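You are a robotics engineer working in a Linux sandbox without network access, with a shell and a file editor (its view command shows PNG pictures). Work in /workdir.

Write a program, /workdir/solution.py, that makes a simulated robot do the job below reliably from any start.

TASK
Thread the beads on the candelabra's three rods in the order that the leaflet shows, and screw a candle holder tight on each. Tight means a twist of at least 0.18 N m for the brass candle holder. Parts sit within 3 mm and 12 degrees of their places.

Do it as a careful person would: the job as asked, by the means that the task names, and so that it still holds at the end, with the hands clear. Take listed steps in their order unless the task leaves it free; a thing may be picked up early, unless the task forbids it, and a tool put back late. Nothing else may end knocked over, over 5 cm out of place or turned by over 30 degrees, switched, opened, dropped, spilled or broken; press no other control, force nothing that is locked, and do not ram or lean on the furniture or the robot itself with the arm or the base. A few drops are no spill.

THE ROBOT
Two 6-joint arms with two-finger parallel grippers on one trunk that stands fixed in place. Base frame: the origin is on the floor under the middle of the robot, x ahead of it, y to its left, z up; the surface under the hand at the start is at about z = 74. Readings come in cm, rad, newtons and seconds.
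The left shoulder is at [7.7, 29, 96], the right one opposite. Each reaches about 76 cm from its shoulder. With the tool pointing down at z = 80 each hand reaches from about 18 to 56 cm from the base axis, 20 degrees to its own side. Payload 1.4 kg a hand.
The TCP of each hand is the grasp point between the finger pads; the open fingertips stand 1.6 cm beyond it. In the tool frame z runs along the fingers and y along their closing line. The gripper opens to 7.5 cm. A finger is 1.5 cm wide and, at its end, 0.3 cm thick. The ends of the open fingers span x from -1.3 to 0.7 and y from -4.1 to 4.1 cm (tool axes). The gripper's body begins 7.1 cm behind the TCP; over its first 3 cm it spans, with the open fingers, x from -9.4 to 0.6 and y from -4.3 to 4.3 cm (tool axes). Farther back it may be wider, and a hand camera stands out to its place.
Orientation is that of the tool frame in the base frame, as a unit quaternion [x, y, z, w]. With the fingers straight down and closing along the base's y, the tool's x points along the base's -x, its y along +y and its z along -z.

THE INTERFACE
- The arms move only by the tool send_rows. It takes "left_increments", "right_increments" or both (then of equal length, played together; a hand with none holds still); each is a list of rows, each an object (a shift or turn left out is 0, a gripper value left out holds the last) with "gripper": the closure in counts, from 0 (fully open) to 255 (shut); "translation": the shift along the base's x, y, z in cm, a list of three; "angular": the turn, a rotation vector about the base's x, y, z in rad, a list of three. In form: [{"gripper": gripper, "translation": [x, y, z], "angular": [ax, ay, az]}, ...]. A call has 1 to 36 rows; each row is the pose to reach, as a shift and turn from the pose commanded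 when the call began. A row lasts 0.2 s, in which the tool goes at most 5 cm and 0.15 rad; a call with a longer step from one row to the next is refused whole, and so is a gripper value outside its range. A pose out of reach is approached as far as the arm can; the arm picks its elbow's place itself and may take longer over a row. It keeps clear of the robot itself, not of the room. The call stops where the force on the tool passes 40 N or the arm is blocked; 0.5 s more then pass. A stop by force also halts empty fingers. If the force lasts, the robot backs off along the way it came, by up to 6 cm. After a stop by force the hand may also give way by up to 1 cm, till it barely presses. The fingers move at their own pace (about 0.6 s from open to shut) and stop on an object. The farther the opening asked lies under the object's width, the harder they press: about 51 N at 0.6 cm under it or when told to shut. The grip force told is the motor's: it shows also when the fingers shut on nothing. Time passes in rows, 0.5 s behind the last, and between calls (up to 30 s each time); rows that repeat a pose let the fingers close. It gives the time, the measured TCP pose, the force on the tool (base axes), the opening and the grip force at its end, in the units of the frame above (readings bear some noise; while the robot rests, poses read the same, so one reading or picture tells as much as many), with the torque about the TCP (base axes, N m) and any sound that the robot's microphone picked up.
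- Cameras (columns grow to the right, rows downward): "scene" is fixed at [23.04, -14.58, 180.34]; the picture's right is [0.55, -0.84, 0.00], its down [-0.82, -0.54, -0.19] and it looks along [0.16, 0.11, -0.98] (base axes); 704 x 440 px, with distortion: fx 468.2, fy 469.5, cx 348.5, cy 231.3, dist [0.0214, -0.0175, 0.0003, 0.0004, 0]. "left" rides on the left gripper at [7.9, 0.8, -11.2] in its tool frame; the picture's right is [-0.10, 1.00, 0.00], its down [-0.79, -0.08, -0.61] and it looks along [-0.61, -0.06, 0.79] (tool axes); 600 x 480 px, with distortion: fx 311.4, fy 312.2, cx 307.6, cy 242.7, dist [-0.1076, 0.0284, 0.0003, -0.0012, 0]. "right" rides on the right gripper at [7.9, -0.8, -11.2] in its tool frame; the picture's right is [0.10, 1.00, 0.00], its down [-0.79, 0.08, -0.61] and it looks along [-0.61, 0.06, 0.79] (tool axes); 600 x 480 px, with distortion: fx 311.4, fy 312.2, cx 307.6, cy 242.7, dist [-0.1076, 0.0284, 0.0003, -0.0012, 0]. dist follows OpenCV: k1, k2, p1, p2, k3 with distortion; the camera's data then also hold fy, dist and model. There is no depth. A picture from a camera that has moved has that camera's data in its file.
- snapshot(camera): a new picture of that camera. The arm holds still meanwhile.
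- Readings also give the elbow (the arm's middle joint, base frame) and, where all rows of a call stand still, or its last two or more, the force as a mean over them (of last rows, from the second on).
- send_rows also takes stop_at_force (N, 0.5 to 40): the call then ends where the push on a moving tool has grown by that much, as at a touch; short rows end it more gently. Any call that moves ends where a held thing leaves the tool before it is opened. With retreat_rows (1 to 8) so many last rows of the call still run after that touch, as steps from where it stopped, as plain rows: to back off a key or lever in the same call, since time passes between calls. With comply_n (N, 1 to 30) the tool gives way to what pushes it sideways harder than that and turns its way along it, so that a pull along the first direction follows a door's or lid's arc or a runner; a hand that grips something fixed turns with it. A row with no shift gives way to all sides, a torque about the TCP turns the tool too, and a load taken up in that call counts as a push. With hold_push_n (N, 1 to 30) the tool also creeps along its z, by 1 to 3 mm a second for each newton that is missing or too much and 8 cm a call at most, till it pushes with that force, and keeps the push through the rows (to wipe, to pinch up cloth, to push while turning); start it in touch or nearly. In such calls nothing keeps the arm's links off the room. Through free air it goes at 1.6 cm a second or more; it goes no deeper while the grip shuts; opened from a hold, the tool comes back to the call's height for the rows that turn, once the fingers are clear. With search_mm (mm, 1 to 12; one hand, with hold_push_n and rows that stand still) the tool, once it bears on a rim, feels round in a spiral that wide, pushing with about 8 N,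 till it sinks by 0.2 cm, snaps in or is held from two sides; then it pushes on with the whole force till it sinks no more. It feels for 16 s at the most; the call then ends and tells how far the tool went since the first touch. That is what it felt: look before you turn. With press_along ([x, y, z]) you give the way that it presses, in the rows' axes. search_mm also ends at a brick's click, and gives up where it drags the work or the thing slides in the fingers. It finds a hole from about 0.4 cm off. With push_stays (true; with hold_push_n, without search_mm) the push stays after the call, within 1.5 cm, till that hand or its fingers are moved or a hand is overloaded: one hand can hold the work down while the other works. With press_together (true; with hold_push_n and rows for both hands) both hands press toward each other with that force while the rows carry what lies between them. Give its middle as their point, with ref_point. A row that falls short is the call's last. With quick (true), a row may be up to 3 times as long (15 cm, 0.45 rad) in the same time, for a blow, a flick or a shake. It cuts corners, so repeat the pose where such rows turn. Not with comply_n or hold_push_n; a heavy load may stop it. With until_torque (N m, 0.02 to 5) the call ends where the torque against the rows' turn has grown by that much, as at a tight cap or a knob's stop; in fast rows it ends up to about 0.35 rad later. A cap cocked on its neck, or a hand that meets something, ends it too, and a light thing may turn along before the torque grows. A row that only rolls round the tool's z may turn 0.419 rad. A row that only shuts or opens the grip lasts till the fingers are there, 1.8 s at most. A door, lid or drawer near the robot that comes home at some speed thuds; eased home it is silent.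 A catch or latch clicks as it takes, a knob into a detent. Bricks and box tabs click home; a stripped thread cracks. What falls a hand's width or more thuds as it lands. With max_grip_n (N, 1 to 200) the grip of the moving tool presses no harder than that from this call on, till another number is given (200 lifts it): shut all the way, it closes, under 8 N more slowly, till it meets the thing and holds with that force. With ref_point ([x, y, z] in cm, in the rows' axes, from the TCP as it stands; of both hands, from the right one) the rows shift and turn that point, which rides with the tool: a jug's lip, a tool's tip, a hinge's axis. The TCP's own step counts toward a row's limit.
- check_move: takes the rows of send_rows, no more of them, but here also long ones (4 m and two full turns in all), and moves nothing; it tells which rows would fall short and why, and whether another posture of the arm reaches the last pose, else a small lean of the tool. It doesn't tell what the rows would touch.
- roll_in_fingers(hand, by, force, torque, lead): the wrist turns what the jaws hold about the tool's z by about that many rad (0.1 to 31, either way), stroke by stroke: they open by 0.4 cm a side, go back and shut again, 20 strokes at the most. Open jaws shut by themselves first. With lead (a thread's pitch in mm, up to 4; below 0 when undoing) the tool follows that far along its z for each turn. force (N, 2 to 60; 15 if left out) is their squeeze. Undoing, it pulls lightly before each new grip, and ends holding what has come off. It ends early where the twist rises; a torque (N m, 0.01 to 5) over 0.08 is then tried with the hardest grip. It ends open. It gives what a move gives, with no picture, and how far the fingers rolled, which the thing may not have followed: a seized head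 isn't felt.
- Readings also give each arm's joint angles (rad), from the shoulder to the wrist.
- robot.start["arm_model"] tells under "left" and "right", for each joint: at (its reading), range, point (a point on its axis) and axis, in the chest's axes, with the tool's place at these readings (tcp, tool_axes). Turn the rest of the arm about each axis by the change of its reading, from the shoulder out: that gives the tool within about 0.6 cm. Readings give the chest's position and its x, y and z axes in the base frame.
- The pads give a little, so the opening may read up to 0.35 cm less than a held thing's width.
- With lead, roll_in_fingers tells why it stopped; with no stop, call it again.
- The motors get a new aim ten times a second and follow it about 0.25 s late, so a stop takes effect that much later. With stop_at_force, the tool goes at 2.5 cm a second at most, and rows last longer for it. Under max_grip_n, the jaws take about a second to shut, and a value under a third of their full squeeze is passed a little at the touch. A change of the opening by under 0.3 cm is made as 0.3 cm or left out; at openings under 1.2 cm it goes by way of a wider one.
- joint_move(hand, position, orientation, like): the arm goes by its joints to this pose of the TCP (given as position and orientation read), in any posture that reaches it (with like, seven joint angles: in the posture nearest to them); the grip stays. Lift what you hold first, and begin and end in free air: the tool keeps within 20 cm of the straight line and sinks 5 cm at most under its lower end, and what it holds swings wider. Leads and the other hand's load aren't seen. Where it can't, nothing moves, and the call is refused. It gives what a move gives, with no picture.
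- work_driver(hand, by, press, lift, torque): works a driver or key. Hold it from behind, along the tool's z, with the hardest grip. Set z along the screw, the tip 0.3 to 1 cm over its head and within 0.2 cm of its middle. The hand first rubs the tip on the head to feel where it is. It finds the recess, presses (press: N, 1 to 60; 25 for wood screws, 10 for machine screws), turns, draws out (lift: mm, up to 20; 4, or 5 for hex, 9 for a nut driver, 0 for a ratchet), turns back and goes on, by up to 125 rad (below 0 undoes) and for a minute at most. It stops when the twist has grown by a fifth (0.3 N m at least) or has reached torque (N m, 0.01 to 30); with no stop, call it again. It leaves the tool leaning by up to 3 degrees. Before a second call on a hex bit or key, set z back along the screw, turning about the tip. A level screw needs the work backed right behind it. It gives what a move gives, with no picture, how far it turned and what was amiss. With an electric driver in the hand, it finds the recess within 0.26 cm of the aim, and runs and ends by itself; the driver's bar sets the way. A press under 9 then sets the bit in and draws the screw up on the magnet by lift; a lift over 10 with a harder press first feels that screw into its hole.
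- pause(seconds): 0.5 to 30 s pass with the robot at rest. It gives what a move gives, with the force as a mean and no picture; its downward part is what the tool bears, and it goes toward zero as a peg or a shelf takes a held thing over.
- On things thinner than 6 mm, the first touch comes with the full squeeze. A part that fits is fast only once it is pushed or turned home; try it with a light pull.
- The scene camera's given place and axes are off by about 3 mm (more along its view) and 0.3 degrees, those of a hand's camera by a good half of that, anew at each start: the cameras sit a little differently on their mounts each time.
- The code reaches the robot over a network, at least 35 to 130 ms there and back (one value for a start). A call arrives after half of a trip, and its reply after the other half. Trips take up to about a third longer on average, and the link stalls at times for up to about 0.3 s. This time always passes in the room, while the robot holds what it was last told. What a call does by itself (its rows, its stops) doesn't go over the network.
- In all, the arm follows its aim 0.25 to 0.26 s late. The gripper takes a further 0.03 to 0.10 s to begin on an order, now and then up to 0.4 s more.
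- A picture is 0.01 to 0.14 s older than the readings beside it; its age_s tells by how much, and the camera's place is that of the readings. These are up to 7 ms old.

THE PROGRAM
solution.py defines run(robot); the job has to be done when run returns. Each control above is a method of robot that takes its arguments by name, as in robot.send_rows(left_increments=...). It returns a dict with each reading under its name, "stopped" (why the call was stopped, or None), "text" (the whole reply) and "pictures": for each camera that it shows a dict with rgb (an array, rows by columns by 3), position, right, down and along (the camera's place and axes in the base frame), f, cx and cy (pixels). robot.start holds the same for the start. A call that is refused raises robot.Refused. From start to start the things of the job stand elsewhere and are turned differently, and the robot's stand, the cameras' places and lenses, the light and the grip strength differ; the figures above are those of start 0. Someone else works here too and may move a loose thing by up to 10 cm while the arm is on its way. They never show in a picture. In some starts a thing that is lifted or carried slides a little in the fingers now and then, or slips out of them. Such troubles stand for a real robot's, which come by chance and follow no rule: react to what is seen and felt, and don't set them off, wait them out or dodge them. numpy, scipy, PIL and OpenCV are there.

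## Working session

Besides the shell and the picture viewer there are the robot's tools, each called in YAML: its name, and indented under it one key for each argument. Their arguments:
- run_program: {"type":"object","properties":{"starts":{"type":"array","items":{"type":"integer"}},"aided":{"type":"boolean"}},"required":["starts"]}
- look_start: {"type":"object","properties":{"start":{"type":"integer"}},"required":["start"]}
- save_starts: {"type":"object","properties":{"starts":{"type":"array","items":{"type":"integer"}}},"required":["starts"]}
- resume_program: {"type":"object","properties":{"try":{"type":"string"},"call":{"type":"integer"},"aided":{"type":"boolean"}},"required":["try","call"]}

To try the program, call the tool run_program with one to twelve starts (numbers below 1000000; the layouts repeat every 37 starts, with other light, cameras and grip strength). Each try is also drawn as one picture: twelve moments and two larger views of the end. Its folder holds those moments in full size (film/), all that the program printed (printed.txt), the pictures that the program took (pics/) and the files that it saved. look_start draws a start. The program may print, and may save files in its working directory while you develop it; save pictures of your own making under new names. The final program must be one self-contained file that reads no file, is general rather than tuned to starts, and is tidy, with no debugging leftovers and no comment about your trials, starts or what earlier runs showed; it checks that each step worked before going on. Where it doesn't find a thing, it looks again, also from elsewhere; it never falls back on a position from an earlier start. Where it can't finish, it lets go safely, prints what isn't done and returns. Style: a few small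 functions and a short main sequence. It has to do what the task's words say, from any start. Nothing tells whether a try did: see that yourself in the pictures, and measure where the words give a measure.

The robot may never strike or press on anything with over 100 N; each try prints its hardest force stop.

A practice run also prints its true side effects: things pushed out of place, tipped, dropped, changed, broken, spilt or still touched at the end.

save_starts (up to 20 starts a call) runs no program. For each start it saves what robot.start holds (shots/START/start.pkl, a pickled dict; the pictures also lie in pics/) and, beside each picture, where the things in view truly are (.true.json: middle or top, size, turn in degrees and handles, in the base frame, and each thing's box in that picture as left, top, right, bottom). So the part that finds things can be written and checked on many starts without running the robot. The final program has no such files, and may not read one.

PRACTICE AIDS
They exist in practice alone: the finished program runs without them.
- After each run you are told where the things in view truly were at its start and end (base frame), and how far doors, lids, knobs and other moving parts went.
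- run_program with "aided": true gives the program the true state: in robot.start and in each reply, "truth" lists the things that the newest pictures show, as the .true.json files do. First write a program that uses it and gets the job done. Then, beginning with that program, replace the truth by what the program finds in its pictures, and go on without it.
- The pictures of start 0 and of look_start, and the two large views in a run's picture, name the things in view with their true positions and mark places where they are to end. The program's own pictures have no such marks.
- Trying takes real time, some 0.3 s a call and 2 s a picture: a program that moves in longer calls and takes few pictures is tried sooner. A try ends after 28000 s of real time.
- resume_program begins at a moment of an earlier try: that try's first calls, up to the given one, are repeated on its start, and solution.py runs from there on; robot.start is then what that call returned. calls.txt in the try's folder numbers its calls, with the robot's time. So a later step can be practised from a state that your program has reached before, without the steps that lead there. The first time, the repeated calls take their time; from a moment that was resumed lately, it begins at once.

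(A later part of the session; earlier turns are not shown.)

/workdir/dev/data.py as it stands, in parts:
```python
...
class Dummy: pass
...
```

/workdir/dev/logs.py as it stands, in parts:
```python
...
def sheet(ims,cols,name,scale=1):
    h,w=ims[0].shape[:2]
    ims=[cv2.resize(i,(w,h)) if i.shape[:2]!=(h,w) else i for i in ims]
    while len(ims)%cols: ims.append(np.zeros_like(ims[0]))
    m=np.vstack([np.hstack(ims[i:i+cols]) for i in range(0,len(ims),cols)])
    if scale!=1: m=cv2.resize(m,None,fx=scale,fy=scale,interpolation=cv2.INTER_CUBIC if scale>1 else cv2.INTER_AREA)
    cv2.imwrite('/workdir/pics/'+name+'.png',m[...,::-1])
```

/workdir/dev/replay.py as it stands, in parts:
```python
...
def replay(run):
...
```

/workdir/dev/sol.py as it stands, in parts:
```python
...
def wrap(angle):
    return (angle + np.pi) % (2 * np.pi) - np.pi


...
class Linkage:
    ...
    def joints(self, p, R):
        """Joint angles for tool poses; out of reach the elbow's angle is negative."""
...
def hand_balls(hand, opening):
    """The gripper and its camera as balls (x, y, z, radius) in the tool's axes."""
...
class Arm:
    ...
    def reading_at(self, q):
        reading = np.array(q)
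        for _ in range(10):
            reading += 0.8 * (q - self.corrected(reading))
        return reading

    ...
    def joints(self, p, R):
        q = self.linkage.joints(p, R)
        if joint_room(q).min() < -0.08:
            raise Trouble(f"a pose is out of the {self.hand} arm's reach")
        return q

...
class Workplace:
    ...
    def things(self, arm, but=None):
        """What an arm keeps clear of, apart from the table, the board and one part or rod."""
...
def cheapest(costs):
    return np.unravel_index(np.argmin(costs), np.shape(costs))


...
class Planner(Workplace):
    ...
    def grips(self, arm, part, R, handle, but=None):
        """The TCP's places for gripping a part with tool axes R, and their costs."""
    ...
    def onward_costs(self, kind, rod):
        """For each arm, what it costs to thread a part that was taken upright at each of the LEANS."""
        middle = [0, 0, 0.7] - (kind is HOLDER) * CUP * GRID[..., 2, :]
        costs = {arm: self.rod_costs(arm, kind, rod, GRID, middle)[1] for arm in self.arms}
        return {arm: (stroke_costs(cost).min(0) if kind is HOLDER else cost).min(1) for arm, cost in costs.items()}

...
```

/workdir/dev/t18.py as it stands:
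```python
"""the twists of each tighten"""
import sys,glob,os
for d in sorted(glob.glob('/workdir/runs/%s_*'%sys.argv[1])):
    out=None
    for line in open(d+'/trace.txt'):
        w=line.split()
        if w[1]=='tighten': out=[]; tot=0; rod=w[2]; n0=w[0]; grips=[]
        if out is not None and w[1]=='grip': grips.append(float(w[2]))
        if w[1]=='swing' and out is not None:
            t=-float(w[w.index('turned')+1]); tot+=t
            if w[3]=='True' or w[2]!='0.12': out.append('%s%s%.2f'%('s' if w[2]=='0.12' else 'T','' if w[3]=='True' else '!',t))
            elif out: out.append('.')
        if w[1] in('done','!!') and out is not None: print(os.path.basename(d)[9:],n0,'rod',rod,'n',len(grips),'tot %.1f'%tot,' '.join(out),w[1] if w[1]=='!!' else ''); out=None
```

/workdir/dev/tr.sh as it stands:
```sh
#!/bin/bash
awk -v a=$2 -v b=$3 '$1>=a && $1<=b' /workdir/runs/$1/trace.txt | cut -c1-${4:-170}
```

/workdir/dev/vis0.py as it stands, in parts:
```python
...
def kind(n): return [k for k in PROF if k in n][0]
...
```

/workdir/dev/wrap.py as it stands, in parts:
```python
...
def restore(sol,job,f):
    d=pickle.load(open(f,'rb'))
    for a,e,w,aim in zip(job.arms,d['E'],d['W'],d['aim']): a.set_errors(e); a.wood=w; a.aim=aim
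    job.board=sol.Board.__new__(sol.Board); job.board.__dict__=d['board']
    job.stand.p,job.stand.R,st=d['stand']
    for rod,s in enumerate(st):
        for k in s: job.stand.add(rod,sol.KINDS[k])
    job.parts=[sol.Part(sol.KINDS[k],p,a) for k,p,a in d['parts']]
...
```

```bash
cd /workdir/dev; python3 t18.py 025 | awk '{printf "%s | ",$0} NR%3==0{print ""}'; python3 t14.py 025 2>&1 | cut -c1-600 | (head -8; echo; tail -6); ./tr.sh 025_start30 815 850 130; ./tr.sh 025_start31 890 924 130
```

```text
11 761 rod 0 n 17 tot 23.8 s1.55 T0.23 T0.04  | 11 885 rod 2 n 17 tot 23.8 s1.51 T0.22 T0.02  | 11 1013 rod 1 n 18 tot 24.1 s0.37 T0.18 T0.03  | 
12 769 rod 0 n 18 tot 25.4 s1.42 T0.33 T0.02  | 12 907 rod 2 n 17 tot 23.8 s1.38 T0.28 T0.02  | 12 1036 rod 1 n 18 tot 25.1 s1.31 T0.25 T0.02  | 
2 738 rod 0 n 17 tot 23.8 s1.45 T0.20 T0.03  | 2 864 rod 2 n 18 tot 23.9 s0.03 T0.15 T0.05  | 2 995 rod 1 n 19 tot 24.8 s0.88 T0.21 T0.14 T0.05  | 
29 733 rod 0 n 18 tot 24.1 s0.22 T0.27 T0.02  | 29 865 rod 2 n 17 tot 23.8 s1.55 T0.30 T0.03  | 29 1031 rod 1 n 18 tot 24.7 s0.97 T0.27 T0.02  | 
30 719 rod 0 n 17 tot 23.8 s0.15 T0.13  | 30 943 rod 2 n 22 tot 26.2 s1.05 T0.27 T0.04  | 30 1175 rod 1 n 19 tot 25.2 s1.23 T0.28 T0.28 T0.00  | 
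31 775 rod 0 n 18 tot 24.0 s0.12 T0.21 T0.02  | 31 1013 rod 2 n 21 tot 24.7 s0.95 T0.16 T0.02  | 31 1237 rod 1 n 19 tot 25.7 s0.22 T0.31 T0.09  | 
32 686 rod 0 n 18 tot 23.8 s0.04 T0.20 T0.02  | 32 816 rod 2 n 18 tot 23.8 s0.12 T0.21 T0.03  | 32 936 rod 1 n 18 tot 23.9 s0.21 T0.25 T0.06  | 
34 805 rod 0 n 20 tot 25.5 s0.04 T0.17 T0.14 T0.01  | 34 953 rod 2 n 17 tot 23.9 s1.21 T0.42 T0.03  | 34 1114 rod 1 n 19 tot 26.1 s0.77 T0.25 T0.02  | 
35 781 rod 0 n 18 tot 23.8 s0.07 T0.14 T0.02  | 35 945 rod 2 n 17 tot 23.7 s1.56 T0.20 T0.02  | 35 1054 rod 1 n 18 tot 24.0 s0.20 T0.20 T0.07  | 
5 713 rod 0 n 17 tot 23.8 s1.57 T0.17 T0.03  | 5 846 rod 2 n 18 tot 23.9 s1.31 T0.47 T0.13 T0.01  | 5 1016 rod 1 n 17 tot 24.2 s0.66 T0.09  | 
8 747 rod 0 n 18 tot 24.1 s0.23 T0.21 T0.08  | 8 875 rod 2 n 17 tot 23.8 s1.49 T0.24 T0.03  | 8 997 rod 1 n 18 tot 24.0 s0.28 T0.33 T0.02  | 
0.17 0.3 025_start12 744 h14/l40 [ 0.41 -0.06] tilt 4.2 [1.5, -2.6, 6.6]
0.23 0.34 025_start30 1168 h14/l40 [0.18 0.03] tilt 0.3 [-2.0, 1.6, 2.2]
0.24 0.27 025_start34 798 h14/l34 [ 0.16 -0.1 ] tilt 5.1 [-1.3, 1.0, 3.9]
0.26 0.34 025_start30 838 h75/l44 [ 0.31 -0.08] tilt 2.9 [1.1, -1.2, 4.7]
0.28 0.42 025_start31 913 h67/l39 [ 0.27 -0.08] tilt 3.9 [2.4, -0.5, 4.5]
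0.33 0.44 025_start12 762 h14/l40 [ 0.35 -0.08] tilt 4.8 [-1.9, 1.2, 3.3]
0.33 0.3 025_start34 1107 h75/l45 [ 0.02 -0.03] tilt 0.2 [0.0, -1.2, 5.4]
0.37 0.47 025_start8 740 h14/l38 [ 0.21 -0.05] tilt 1.2 [0.0, -2.6, 7.3]

 816     fit cand* 0.69 [0.69 0.7 ] [0.69 0.02 1.61] moved [0.06 0.02 0.02] turn 0.7
 816    start_holder r 2 h75/l44 1.57
 818     fit cand* 0.75 [0.75 0.76] [0.77 0.02 1.51] moved [ 0.08  0.02 -0.1 ] turn 1.1
 818     fit stand 0.85  [50.55  5.91 76.97] moved [ 0.02  0.33 -0.13] turn 0.5
 820     fit cand* 0.76 [0.76 0.76] [0.77 0.02 1.54] moved [-0.    0.02  0.03] turn 0.3
 820     fit stand 0.84  [50.34  5.81 77.17] moved [-0.21 -0.1   0.2 ] turn 0.0
 825     fit cand* 0.80  [0.74 0.03 1.58] moved [-0.03  0.03  0.05] turn 0.5
 825     fit stand 0.84  [50.51  5.67 77.18] moved [ 0.16 -0.14  0.  ] turn 0.2
 827     fit cand* 0.79 [0.79 0.8 ] [0.73 0.02 1.6 ] moved [-0.01  0.02  0.01] turn 0.1
 827     fit stand 0.86  [50.5   5.57 77.2 ] moved [-0.01 -0.1   0.02] turn 0.1
 829     fit cand* 0.78 [0.78 0.78] [0.7  0.02 1.64] moved [-0.03  0.02  0.05] turn 0.3
 829     fit stand 0.85  [50.51  5.53 77.2 ] moved [ 0.01 -0.04  0.  ] turn 0.0
 838     feel_down 0.34 of 0.48, off [0.08 0.02] F [1.1, -1.2, 4.7]
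 839     fit cand* 0.85  [0.7  0.03 1.64] moved [ 0.    0.03 -0.  ] turn 0.2
 839     fit stand 0.83  [50.49  5.54 77.13] moved [-0.02  0.01 -0.07] turn 0.0
 845     fit stand 0.79 [0.79 0.79] [50.45  5.78 77.1 ] moved [-0.04  0.24 -0.03] turn 0.5
 845     fit cand 0.00 [0.31 0.36] [51.17 -2.03 90.07] moved [0. 0. 0.] turn 0.0
 847     fit stand 0.86  [50.66  5.55 77.05] moved [ 0.21 -0.24 -0.05] turn 0.1
 847     fit cand 0.00 [0.24 0.24] [51.37 -2.29 90.01] moved [0. 0. 0.] turn 0.0
 849     fit stand 0.86  [50.54  5.73 77.03] moved [-0.11  0.18 -0.02] turn 0.2
 849     fit cand 0.00 [0.27 0.27] [51.31 -2.13 89.98] moved [0. 0. 0.] turn 0.0
 849    is_on False
 849    !! TROUBLE the candle holder is not seen on its rod
 849   recover cand 2
 890     fit cand* 0.77 [0.77 0.77] [0.44 0.04 1.71] moved [-0.02  0.04  0.02] turn 0.6
 890    start_holder r 2 h67/l39 1.57
 892     fit cand* 0.78 [0.78 0.78] [0.47 0.04 1.72] moved [0.04 0.04 0.02] turn 1.1
 892     fit stand 0.87  [53.12 -3.97 76.88] moved [ 0.05  0.34 -0.22] turn 0.4
 894     fit cand* 0.87  [0.46 0.04 1.76] moved [-0.01  0.04  0.04] turn 0.9
 894     fit stand 0.84  [53.07 -4.09 77.04] moved [-0.05 -0.12  0.16] turn 0.1
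 899     fit cand* 0.87  [0.44 0.04 1.8 ] moved [-0.02  0.04  0.04] turn 0.6
 899     fit stand 0.83  [53.09 -4.21 77.09] moved [ 0.01 -0.12  0.05] turn 0.0
 901     fit cand* 0.82  [0.43 0.04 1.82] moved [-0.01  0.04  0.02] turn 0.5
 901     fit stand 0.84  [53.11 -4.27 77.14] moved [ 0.02 -0.06  0.05] turn 0.1
 904     fit cand* 0.84  [0.43 0.04 1.82] moved [0.   0.04 0.  ] turn 0.4
 904     fit stand 0.82  [53.06 -4.24 77.15] moved [-0.05  0.03  0.01] turn 0.0
 913     feel_down 0.42 of 0.48, off [0.02 0.04] F [2.4, -0.5, 4.5]
 914     fit cand* 0.87  [0.43 0.04 1.83] moved [-0.    0.04  0.01] turn 0.2
 914     fit stand 0.78 [0.78 0.78] [53.   -4.13 77.02] moved [-0.06  0.11 -0.13] turn 0.0
 917      HEARD thud
 920     fit stand 0.79 [0.79 0.79] [53.21 -4.22 76.89] moved [ 0.21 -0.09 -0.12] turn 0.1
 920     fit cand 0.00 [0.25 0.34] [ 53.36 -12.05  89.87] moved [0. 0. 0.] turn 0.0
 922     fit stand 0.85  [53.28 -4.37 76.92] moved [ 0.07 -0.15  0.03] turn 0.1
 922     fit cand 0.00 [0.25 0.25] [ 53.43 -12.19  89.91] moved [0. 0. 0.] turn 0.0
 924     fit stand 0.86  [53.24 -4.19 76.83] moved [-0.04  0.18 -0.09] turn 0.2
 924     fit cand 0.00 [0.23 0.23] [ 53.37 -12.06  89.79] moved [0. 0. 0.] turn 0.0
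 924    is_on False
 924    !! TROUBLE the candle holder is not seen on its rod
 924   recover cand 2
```

```bash
cd /workdir/dev; ./tr.sh 025_start18 705 1200 130 | grep -v "fit stand\|done t"
```

```text
 707     feel_down 1.09 of 1.00, off [ 0.12 -0.02] F [0.4, -1.8, 1.2]
 708     fit pink* 0.90  [-0.37 -0.    1.78] moved [ 0.01 -0.    0.  ] turn 0.2
 712     fit pink 0.86  [60.76 -6.18 89.23] moved [-0.09  0.06  0.04] turn 0.7
 712    is_on True
 712   advance gold 1
 712    pick l gold@[69.89  3.26 75.65]/0 h-37/l52 0
 714     fit gold 0.82  [69.91  3.37 75.55] moved [ 0.01  0.11 -0.1 ] turn 0.1
 716     fit gold 0.76 [0.76 0.75] [69.78  3.56 75.54] moved [-0.12  0.19 -0.  ] turn 0.3
 720     fit gold 0.00 [0.29 0.29] [69.78  3.56 75.54] moved [0. 0. 0.] turn 0.0
 723     !! TROUBLE the fingers did not get round a gold spacer
 723   recover gold 1
 724    inspect gold@[69.78  3.56 75.54]/0
 730    stock [0, 0, 0, 0, 1, 3] stand [61.   -6.35 77.16] -11.6
 730   advance gold 1
 730    pick l gold@[69.75  3.58 75.65]/0 h-37/l52 0
 732     fit gold 0.69 [0.69 0.69] [69.77  3.4  75.58] moved [ 0.02 -0.18 -0.07] turn 0.1
 734     fit gold 0.81  [69.69  3.28 75.59] moved [-0.08 -0.11  0.  ] turn 0.3
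 738     fit gold 0.79 [0.79 0.79] [69.67  3.13 75.59] moved [-0.02 -0.15  0.  ] turn 0.1
 741     !! TROUBLE the fingers did not get round a gold spacer
 741   recover gold 1
 742    inspect gold@[69.67  3.13 75.59]/0
 742     !! TROUBLE saw no parts
 742   recover gold 1
 742    inspect gold@[69.67  3.13 75.59]/0
 744    stock [0, 0, 0, 0, 0, 3] stand [61.   -6.35 77.16] -11.6
 744    survey
 794    stock [0, 0, 0, 0, 1, 3] stand [61.  -6.  77.1] -10.9
 794   advance gold 1
 794    pick l gold@[70.17  3.29 75.65]/0 h-37/l52 0
 796     fit gold 0.79 [0.74 0.84] [69.84  3.38 75.53] moved [-0.33  0.09 -0.12] turn 0.1
 798     fit gold 0.83  [69.82  3.33 75.58] moved [-0.02 -0.05  0.05] turn 0.2
 802     fit gold 0.77 [0.77 0.81] [69.59  3.29 75.5 ] moved [-0.23 -0.04 -0.08] turn 0.5
 805     !! TROUBLE the fingers did not get round a gold spacer
 805   recover gold 1
 806    inspect gold@[69.59  3.29 75.5 ]/0
 812    stock [0, 0, 0, 0, 1, 3] stand [61.  -6.  77.1] -10.9
 812   advance gold 1
 812    pick l gold@[69.7   3.33 75.65]/0 h-45/l52 0
 814     fit gold 0.71 [0.71 0.71] [69.66  3.24 75.6 ] moved [-0.04 -0.09 -0.05] turn 0.1
 816     fit gold 0.73 [0.73 0.73] [69.61  3.32 75.57] moved [-0.05  0.08 -0.03] turn 0.2
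 820     fit gold 0.52 [0.45 0.57] [69.34  3.37 75.4 ] moved [-0.27  0.06 -0.17] turn 0.6
 823     !! TROUBLE the fingers did not get round a gold spacer
 823   recover gold 1
 824    inspect gold@[69.34  3.37 75.4 ]/0
 824     !! TROUBLE saw no parts
 824   recover gold 1
 824    inspect gold@[69.34  3.37 75.4 ]/0
 826    stock [0, 0, 0, 0, 0, 3] stand [61.  -6.  77.1] -10.9
 826    survey
 876    stock [0, 0, 0, 0, 1, 3] stand [61.  -6.  77.1] -9.4
 876   advance gold 1
 876    pick l gold@[69.99  3.32 75.65]/0 h-37/l52 0
 878     fit gold 0.88  [69.84  3.26 75.53] moved [-0.15 -0.06 -0.12] turn 0.1
 880     fit gold 0.82  [69.72  3.23 75.65] moved [-0.12 -0.04  0.12] turn 0.4
 884     fit gold 0.80 [0.8 0.8] [69.54  3.25 75.61] moved [-0.17  0.03 -0.04] turn 0.4
 887     !! TROUBLE the fingers did not get round a gold spacer
 887   recover gold 1
 888    inspect gold@[69.54  3.25 75.61]/0
 890    stock [0, 0, 0, 0, 0, 3] stand [61.  -6.  77.1] -9.4
 890    survey
 940    stock [0, 0, 0, 0, 1, 3] stand [61.  -6.  77.1] -9.4
 940   advance gold 1
 940    pick l gold@[69.89  3.32 75.65]/0 h-37/l52 0
 942     fit gold 0.77 [0.77 0.77] [69.85  3.2  75.58] moved [-0.04 -0.12 -0.07] turn 0.1
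 944     fit gold 0.76 [0.76 0.76] [69.8   3.2  75.63] moved [-0.05 -0.    0.05] turn 0.3
 948     fit gold 0.53 [0.53 0.43] [69.56  3.42 75.5 ] moved [-0.24  0.23 -0.13] turn 1.0
 951     !! TROUBLE the fingers did not get round a gold spacer
 951   recover gold 1
 952    inspect gold@[69.56  3.42 75.5 ]/1
 954    stock [0, 0, 0, 0, 0, 3] stand [61.  -6.  77.1] -9.4
 954    survey
1004    stock [0, 0, 1, 0, 1, 3] stand [61.  -6.  77.1] -9.4 purp@[ 81.28 -15.88  75.  ]/90
1004   advance gold 1
1004    pick l gold@[69.78  3.53 75.65]/0 h-45/l52 0
1006     fit gold 0.71 [0.71 0.71] [69.83  3.44 75.61] moved [ 0.05 -0.09 -0.04] turn 0.1
1008     fit gold 0.78 [0.78 0.76] [69.59  3.34 75.47] moved [-0.24 -0.09 -0.14] turn 0.1
1012     fit gold 0.84  [69.54  3.25 75.36] moved [-0.05 -0.09 -0.11] turn 0.2
1016     grip 1.76
1018     fit gold* 0.70 [0.38 0.75] [-0.18 -0.01  1.98] moved [-0.63 -0.01  0.56] turn 0.3
1018    thread l 1 h-29/l52
1020     fit gold* 0.86  [-0.24 -0.02  2.11] moved [-0.07 -0.02  0.13] turn 1.0
1022     fit gold* 0.87  [-0.26 -0.03  2.12] moved [-0.02 -0.03  0.01] turn 0.6
1026     fit gold* 0.71 [0.71 0.69] [-0.28 -0.02  2.15] moved [-0.02 -0.02  0.03] turn 0.8
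1037     feel_down 0.26 of 1.00, off [ 0.12 -0.02] F [-8.0, 4.6, 0.2]
1039     fit gold* 0.83  [-0.27 -0.03  2.17] moved [ 0.01 -0.03  0.02] turn 0.5
1042     fit gold* 0.83  [-0.28 -0.03  2.19] moved [-0.01 -0.03  0.03] turn 0.5
1047     fit gold* 0.79 [0.79 0.77] [-0.27 -0.03  2.17] moved [ 0.01 -0.03 -0.03] turn 0.6
1058     feel_down 0.13 of 1.00, off [ 0.11 -0.08] F [7.9, -5.7, 5.4]
1060     fit gold* 0.77 [0.77 0.75] [-0.3  -0.03  2.21] moved [-0.03 -0.03  0.04] turn 0.3
1065     fit gold* 0.81  [-0.28 -0.03  2.19] moved [ 0.02 -0.03 -0.02] turn 0.5
1072     feel_down 1.60 of 1.00, off [-0.34  0.36] F [-7.8, 4.6, -1.7]
1073     fit gold* 0.65 [0.65 0.65] [-0.34 -0.03  2.18] moved [-0.06 -0.03 -0.01] turn 0.2
1075     fit gold* 0.80 [0.8 0.8] [-0.34 -0.03  2.24] moved [ 0.   -0.03  0.06] turn 0.1
1079     fit gold* 0.80 [0.8 0.8] [-0.3  -0.03  2.24] moved [ 0.03 -0.03 -0.01] turn 0.4
1089     feel_down 0.16 of 1.00, off [ 0.04 -0.11] F [2.0, -0.9, 3.8]
1091     fit gold* 0.84  [-0.3  -0.03  2.22] moved [ 0.01 -0.03 -0.01] turn 1.0
1096     fit gold* 0.67 [0.67 0.69] [-0.32 -0.04  2.26] moved [-0.02 -0.04  0.04] turn 0.4
1101     fit gold* 0.78 [0.78 0.78] [-0.31 -0.03  2.26] moved [ 0.01 -0.03 -0.  ] turn 0.4
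1111     feel_down 0.24 of 1.00, off [ 0.09 -0.16] F [-9.3, 6.5, 0.0]
1113     fit gold* 0.75 [0.75 0.8 ] [-0.29 -0.04  2.21] moved [ 0.03 -0.04 -0.05] turn 0.6
1118     fit gold* 0.80  [-0.27 -0.03  2.2 ] moved [ 0.02 -0.03 -0.01] turn 0.6
1123     fit gold* 0.81  [-0.33 -0.04  2.26] moved [-0.06 -0.04  0.06] turn 0.3
1130     feel_down 1.02 of 1.00, off [ 0.02 -0.03] F [3.1, -2.2, 0.3]
1131     fit gold* 0.69 [0.69 0.64] [-0.29 -0.03  2.23] moved [ 0.04 -0.03 -0.03] turn 0.5
1136     fit gold 0.00 [0.45 0.44] [60.75 -6.07 90.52] moved [0. 0. 0.] turn 0.0
1138     fit gold 0.00 [0.37 0.37] [60.77 -5.97 90.44] moved [0. 0. 0.] turn 0.0
1140     fit gold 0.00 [0.46 0.46] [60.79 -6.08 90.47] moved [0. 0. 0.] turn 0.0
1140    is_on False
1140    !! TROUBLE the gold spacer is not seen on its rod
1140   recover gold 1
1143     fit gold 0.61 [0.61 0.61] [60.76 -6.2  90.72] moved [0.09 0.04 0.18] turn 0.3
1145     fit gold 0.00 [0.37 0.37] [60.71 -6.27 90.52] moved [0. 0. 0.] turn 0.0
1147     fit gold 0.00 [0.29 0.34] [60.85 -6.38 90.5 ] moved [0. 0. 0.] turn 0.0
1147    is_on False
1147    survey
1197    stock [0, 0, 0, 0, 1, 3] stand [61.  -6.  77.1] -10.5
1197   advance gold 1
1197    !! TROUBLE found no gold spacer that can be taken
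1197   recover gold 1
1197   advance gold 1
1197    !! TROUBLE found no gold spacer that can be taken
1197   recover gold 1
1197   advance gold 1
1197    !! TROUBLE found no gold spacer that can be taken
1197   recover gold 1
1197   advance gold 1
1197    !! TROUBLE found no gold spacer that can be taken
1197   recover gold 1
1197   advance gold 1
1197    !! TROUBLE found no gold spacer that can be taken
1197   recover gold 1
1197   advance gold 1
1197    !! TROUBLE found no gold spacer that can be taken
1197   recover gold 1
1197   advance gold 1
1197    !! TROUBLE found no gold spacer that can be taken
```

```bash
cd /workdir/dev; python3 replay.py 025_start30 829 843 r;  python3 replay.py 025_start31 904 918 r; python3 - <<'E'
from replay import *
ims=[]
for run,ns in (('025_start30',(829,839)),('025_start31',(904,914)),('025_start12',(745,763)),('025_start34',(799,1108)),('025_start30',(937,1169))):
    job,L,fits,view=replay(run)
    for n in ns:
        v=view(n-1); im=cv2.resize(v.rgb[95:235,238:378],None,fx=2.6,fy=2.6,interpolation=cv2.INTER_CUBIC); cv2.putText(im,run[9:]+' %d'%n,(2,14),0,.5,(255,0,0),1); ims.append(im)
sheet(ims,5,'a')
E
```

```text
829 snapshot
830 1 [ 0.   -0.07 -0.3 ]  p [51.3  -2.77 92.81] F [9.1, 5.1, 1.6] [-0.14, 0.08, -0.09] w 2.48 58.5 
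831 1 [-0.11 -0.05 -0.3 ]  p [51.19 -2.83 92.52] F [1.0, -0.2, -0.8] [-0.03, -0.01, -0.01] w 2.48 58.0 
832 1 [ 0.    0.01 -0.3 ]  p [51.15 -2.84 92.39] F [-1.1, -0.7, -0.7] [-0.07, 0.03, -0.03] w 2.48 57.9 
833 1 [ 0.04  0.03 -0.3 ]  p [51.23 -2.79 92.11] F [2.0, 1.5, 0.9] [-0.02, 0.06, -0.04] w 2.48 58.7 
834 1 [-0.04 -0.03 -0.3 ]  p [51.21 -2.71 92.05] F [2.9, 1.0, 2.5] [-0.06, 0.13, 0.04] w 2.48 58.0 
835 1 [-0.03 -0.11 -0.3 ]  p [51.26 -2.8  92.  ] F [0.1, 0.5, 2.4] [-0.13, 0.09, -0.08] w 2.48 57.6 
836 1 [-0.08 -0.02 -0.29]  p [51.19 -2.7  92.  ] F [-3.4, -1.0, 0.3] [-0.02, -0.01, 0.01] w 2.48 57.7 
837 1 [-0.01 -0.12 -0.3 ]  p [51.27 -2.84 91.95] F [-10.2, -3.2, 0.5] [0.0, -0.06, -0.02] w 2.48 58.1 
838 1 [-0.08  0.02 -0.3 ]  p [51.26 -2.8  91.95] F [1.1, -1.2, 4.7] [-0.12, 0.15, -0.06] w 2.48 57.6 
839 snapshot
840 20 [-1.5   0.26 -0.56]  p [50.43 -2.21 91.95] F [-5.2, -4.4, 3.8] [0.13, 0.04, 0.03] w 2.48 57.6 
841 1 [0.6  0.17 1.67]  p [50.4  -2.25 92.07] F [5.8, 6.4, 3.3] [0.03, 0.12, -0.03] w 2.48 58.1 
842 1 [-0. -0. -0.] 126 p [50.47 -2.28 92.07] F [0.6, 0.9, 0.0] [-0.01, -0.01, -0.04] w 3.78 0.1 
843 4 [-1.44  0.35  3.7 ]  p [49.16 -1.8  95.08] F [-0.6, -1.1, -2.1] [0.04, 0.01, 0.04] w 3.78 0.0 
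904 snapshot
905 1 [-0.05  0.03 -0.3 ]  p [ 53.03 -12.73  92.65] F [3.0, 0.4, -0.2] [-0.01, 0.02, 0.01] w 2.5 57.5 
906 1 [-0.04 -0.   -0.3 ]  p [ 52.98 -12.66  92.64] F [6.9, 0.7, 0.2] [0.0, 0.04, 0.02] w 2.5 58.8 
907 1 [ 0.01 -0.07 -0.31]  p [ 52.99 -12.7   92.59] F [6.5, 0.6, 1.6] [-0.01, 0.06, 0.04] w 2.5 57.8 
908 1 [-0.   -0.03 -0.3 ]  p [ 53.04 -12.91  92.15] F [-8.6, -1.1, -2.2] [-0.02, -0.04, -0.06] w 2.5 57.7 
909 1 [-0.05  0.18 -0.3 ]  p [ 52.97 -12.75  92.07] F [0.1, 0.0, -0.2] [-0.04, 0.02, -0.01] w 2.5 58.2 
910 1 [ 0.02  0.02 -0.3 ]  p [ 53.   -12.73  91.92] F [0.5, 0.6, 1.5] [-0.09, 0.12, -0.01] w 2.5 57.8 
911 1 [-0.01 -0.   -0.3 ]  p [ 53.01 -12.71  91.91] F [3.0, -0.6, 3.9] [-0.09, 0.18, -0.01] w 2.5 58.0 
912 1 [-0.02 -0.02 -0.3 ]  p [ 53.01 -12.72  91.89] F [2.3, -0.9, 3.7] [-0.05, 0.16, 0.03] w 2.5 57.4 
913 1 [-0.02 -0.   -0.3 ]  p [ 53.01 -12.7   91.87] F [2.4, -0.5, 4.5] [-0.09, 0.17, 0.02] w 2.5 58.3 
914 snapshot
915 20 [-1.41  1.27 -0.8 ]  p [ 52.25 -11.66  91.82] F [-6.8, -5.6, 0.6] [0.01, -0.01, 0.07] w 2.5 58.2 
916 1 [0.69 0.15 1.51]  p [ 52.39 -11.6   91.95] F [7.4, 4.6, 2.6] [0.0, 0.17, -0.02] w 2.5 57.8 
917 1 [-0. -0. -0.] 126 p [ 52.38 -11.56  91.92] F [0.5, 0.7, 0.4] [-0.06, 0.06, 0.02] w 3.8 0.1 
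918 4 [-1.25  0.58  3.73]  p [ 51.22 -10.83  95.05] F [1.5, 1.3, -1.1] [0.06, 0.02, 0.03] w 3.8 0.0 
```

View /workdir/pics/a.png

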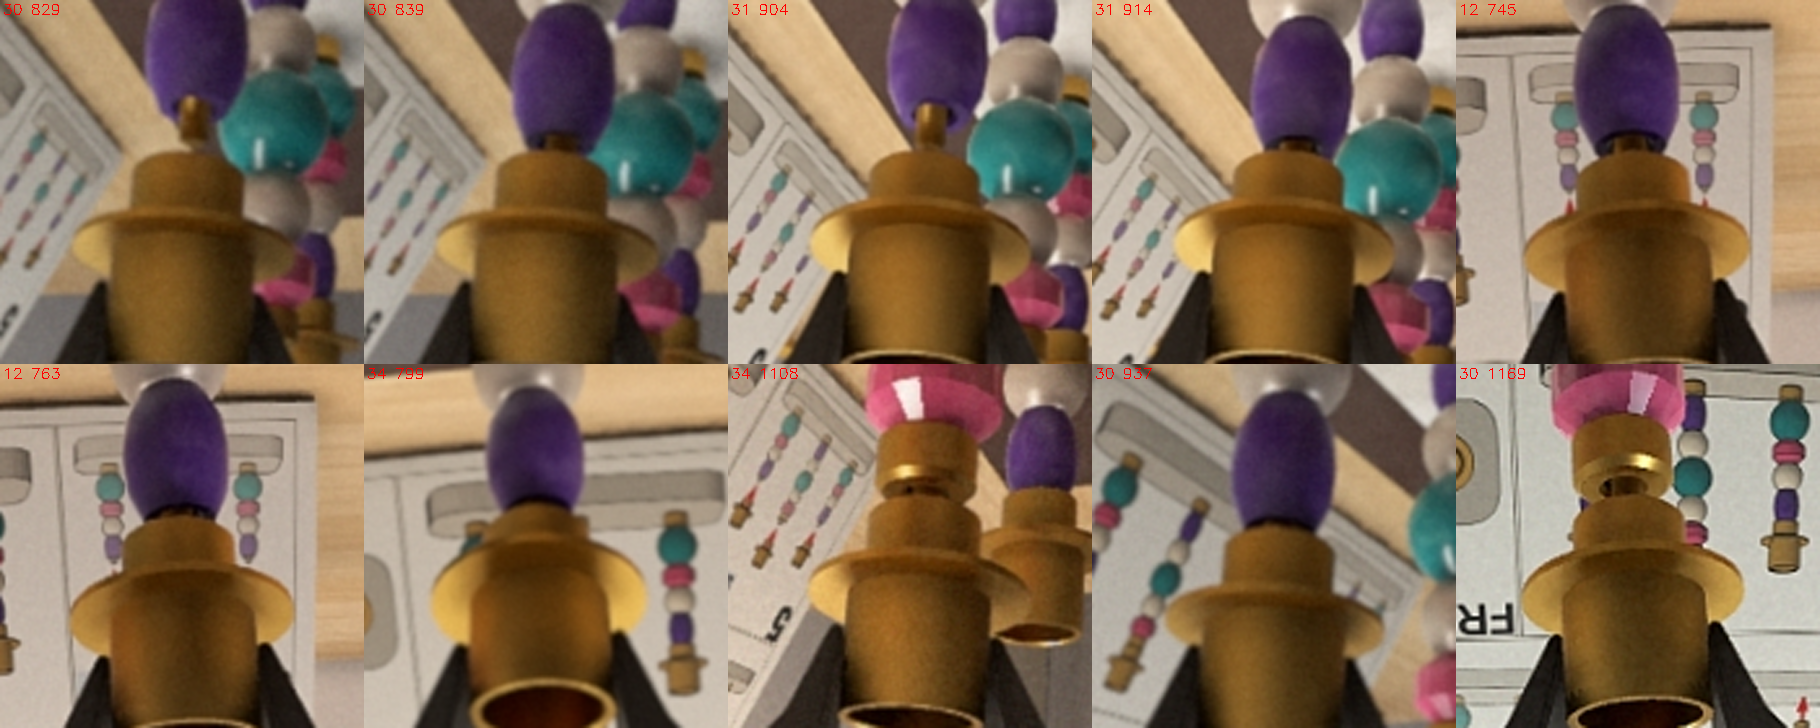

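```bash
cd /workdir/dev; python3 replay.py 025_start18 713 723 l; python3 replay.py 025_start18 1126 1134 l; cat > t22.py <<'E'
from replay import *
run='025_start18'; job,L,fits,view=replay(run); arm=job.arms[0]
def show_(job,part):
    for arm in job.arms:
        p,c=job.grips(arm,part,GRID,0); i=cheapest(c); q=arm.linkage.joints(p[i],GRID[i])
        print(arm.hand,part.p,'cost %.1f'%c.min(),np.isfinite(c).sum(),LEANS[i[0]]/DEG,HEADINGS[i[1]]/DEG,'pad',(part.p-p[i])@GRID[i],'q',q,'read',arm.reading_at(q),'gap %.2f'%job.things(arm,part).gap(q,hand_balls(arm.hand,3.5)))
show_(job,max([p for p in job.parts if p.kind is GOLD],key=lambda p:p.p[0]))
for f in ('0712','1197'):
    r=Dummy(); r.start=L[0]['r']; j=Job(r); wrap.restore(sol,j,f'/workdir/runs/{run}/state_{f}.pkl')
    print([(p.kind.name,p.p) for p in j.parts]); show_(j,[p for p in j.parts if p.kind is GOLD][0]); print(j.onward_costs(GOLD,1).values())
print(arm.errors)
E
python3 t22.py; python3 show.py z 025_start18 720 1012 1123 1131 >/dev/null
```

```text
713 11 [ 13.85   7.74 -18.62] 136 p [67.53  4.93 80.98] F [-0.2, 0.5, 0.6] [0.03, 0.08, 0.06] w 3.46 0.1 
714 snapshot
715 4 [ 1.1  -0.58 -2.88]  p [68.62  4.61 78.43] F [-16.5, 6.6, 2.2] [-0.01, -0.1, 0.04] w 3.46 0.1 
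716 snapshot
717 2 [ 0.5  -0.56 -1.88]  p [69.41  4.07 76.85] F [-9.6, 3.3, 2.8] [-0.01, 0.02, -0.04] w 3.46 0.1 
718 1 [-0.32  0.03 -0.46]  p [69.64  3.98 76.83] F [11.8, -4.0, -1.4] [0.02, 0.12, -0.02] w 3.46 0.1 
719 1 [-0.61  0.13 -0.35]  p [69.47  4.05 76.97] F [-10.5, 3.5, 2.9] [-0.07, -0.04, 0.05] w 3.46 0.1 
720 snapshot
721 1 [-0.39  0.04 -0.43]  p [69.23  4.07 76.9 ] F [-11.0, 5.0, 3.0] [-0.06, -0.07, 0.05] w 3.46 0.0 
722 1 [-0.15  0.01 -0.45]  p [69.31  4.04 76.93] F [11.5, -3.4, -0.1] [0.01, 0.13, -0.04] w 3.46 0.0 
723 1 [-0.26  0.07 -0.47]  p [69.33  4.01 77.  ] F [13.5, -3.9, -1.4] [-0.11, 0.1, 0.0] w 3.46 0.0 
1126 1 [ 0.05  0.06 -0.3 ]  p [58.62 -5.02 93.47] F [-3.0, 2.6, -1.1] [0.03, 0.0, 0.0] w 1.76 53.3 
1127 1 [ 0.05  0.08 -0.3 ]  p [58.71 -5.01 93.32] F [0.4, -1.6, 1.0] [0.0, -0.01, 0.0] w 1.76 53.2 
1128 1 [-0.04  0.06 -0.3 ]  p [58.61 -4.92 92.96] F [0.4, 0.1, 0.7] [0.02, 0.02, 0.03] w 1.76 52.9 
1129 1 [ 0.07 -0.03 -0.3 ]  p [58.61 -5.04 92.52] F [-1.6, 2.0, -1.7] [-0.06, -0.04, -0.1] w 1.76 52.9 
1130 1 [ 0.07  0.09 -0.3 ]  p [58.7  -4.97 92.41] F [3.1, -2.2, 0.3] [0.02, 0.08, 0.01] w 1.76 53.0 
1131 snapshot
1132 1 [-0.  0. -0.] 151 p [58.72 -4.94 92.38] F [-2.3, 1.1, 0.1] [0.05, 0.03, -0.01] w 3.06 0.1 
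1133 4 [ 0.   -0.02  2.07]  p [58.78 -5.02 93.74] F [-0.1, -0.3, -1.0] [0.0, -0.02, 0.0] w 3.06 0.0 
1134 1 [ 0.01 -0.1  -0.13]  p [58.84 -5.11 94.22] F [-4.1, 2.9, -2.2] [-0.01, -0.02, 0.0] w 3.06 0.0 
left [69.89  3.26 75.65] cost 27.0 2 52.5 -29.999999999999996 pad [ 0.2  -0.    1.25] q [-0.37  1.36  0.48  0.15 -0.12 -0.09] read [-0.37  1.43  0.34  0.24 -0.13 -0.08] gap -0.26
right [69.89  3.26 75.65] cost inf 0 -32.5 -180.0 pad [-0.35 -0.    0.4 ] q [ 0.57  1.76 -0.33  0.98 -0.3   2.64] read [ 0.57  1.82 -0.46  0.99 -0.27  2.61] gap -9.00
[('candle holder', array([54.63,  3.82, 77.1 ])), ('candle holder', array([ 51.72, -10.73,  77.1 ])), ('candle holder', array([51.78, -2.78, 77.1 ])), ('gold spacer', array([69.89,  3.26, 75.65]))]
left [69.89  3.26 75.65] cost 27.0 1 52.5 -37.5 pad [0.2  0.   1.25] q [-0.35  1.4   0.4   0.21 -0.24 -0.19] read [-0.34  1.46  0.26  0.3  -0.25 -0.18] gap -0.25
right [69.89  3.26 75.65] cost inf 0 -32.5 -180.0 pad [-0.35 -0.    0.4 ] q [ 0.57  1.76 -0.33  0.98 -0.3   2.64] read [ 0.57  1.82 -0.46  0.99 -0.27  2.61] gap -9.00
dict_values([array([ inf,  inf,  inf,  inf,  inf,  inf,  inf,  inf,  inf,  inf,  inf,  inf,  inf,  inf,  inf,  inf,  inf, 1.68]), array([ inf,  inf,  inf,  inf,  inf,  inf,  inf,  inf,  inf,  inf,  inf,  inf,  inf,  inf, 1.75, 1.12, 1.05, 1.11])])
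[('candle holder', array([54.65,  3.95, 77.1 ])), ('candle holder', array([ 51.74, -10.81,  77.1 ])), ('candle holder', array([51.46, -2.9 , 77.1 ])), ('gold spacer', array([68.43,  0.64, 75.65]))]
left [68.43  0.64 75.65] cost inf 0 -32.5 -180.0 pad [-0.35 -0.    0.4 ] q [-0.53  1.63 -0.05  0.82  0.28 -2.68] read [-0.53  1.68 -0.2   0.92  0.27 -2.68] gap -9.00
right [68.43  0.64 75.65] cost inf 0 -32.5 -180.0 pad [-0.35 -0.    0.4 ] q [ 0.55  1.66 -0.11  0.86 -0.29  2.66] read [ 0.55  1.71 -0.25  0.87 -0.26  2.63] gap -9.00
dict_values([array([ inf,  inf,  inf,  inf,  inf,  inf,  inf,  inf,  inf,  inf,  inf,  inf,  inf,  inf,  inf,  inf,  inf, 1.69]), array([ inf,  inf,  inf,  inf,  inf,  inf,  inf,  inf,  inf,  inf,  inf,  inf,  inf,  inf, 1.97, 1.15, 1.07, 1.11])])
[ 0.    0.01  0.   -0.03  0.   -0.   -0.01  0.03 -0.04  0.   -0.02 -0.    0.04  0.35 -0.08]
```

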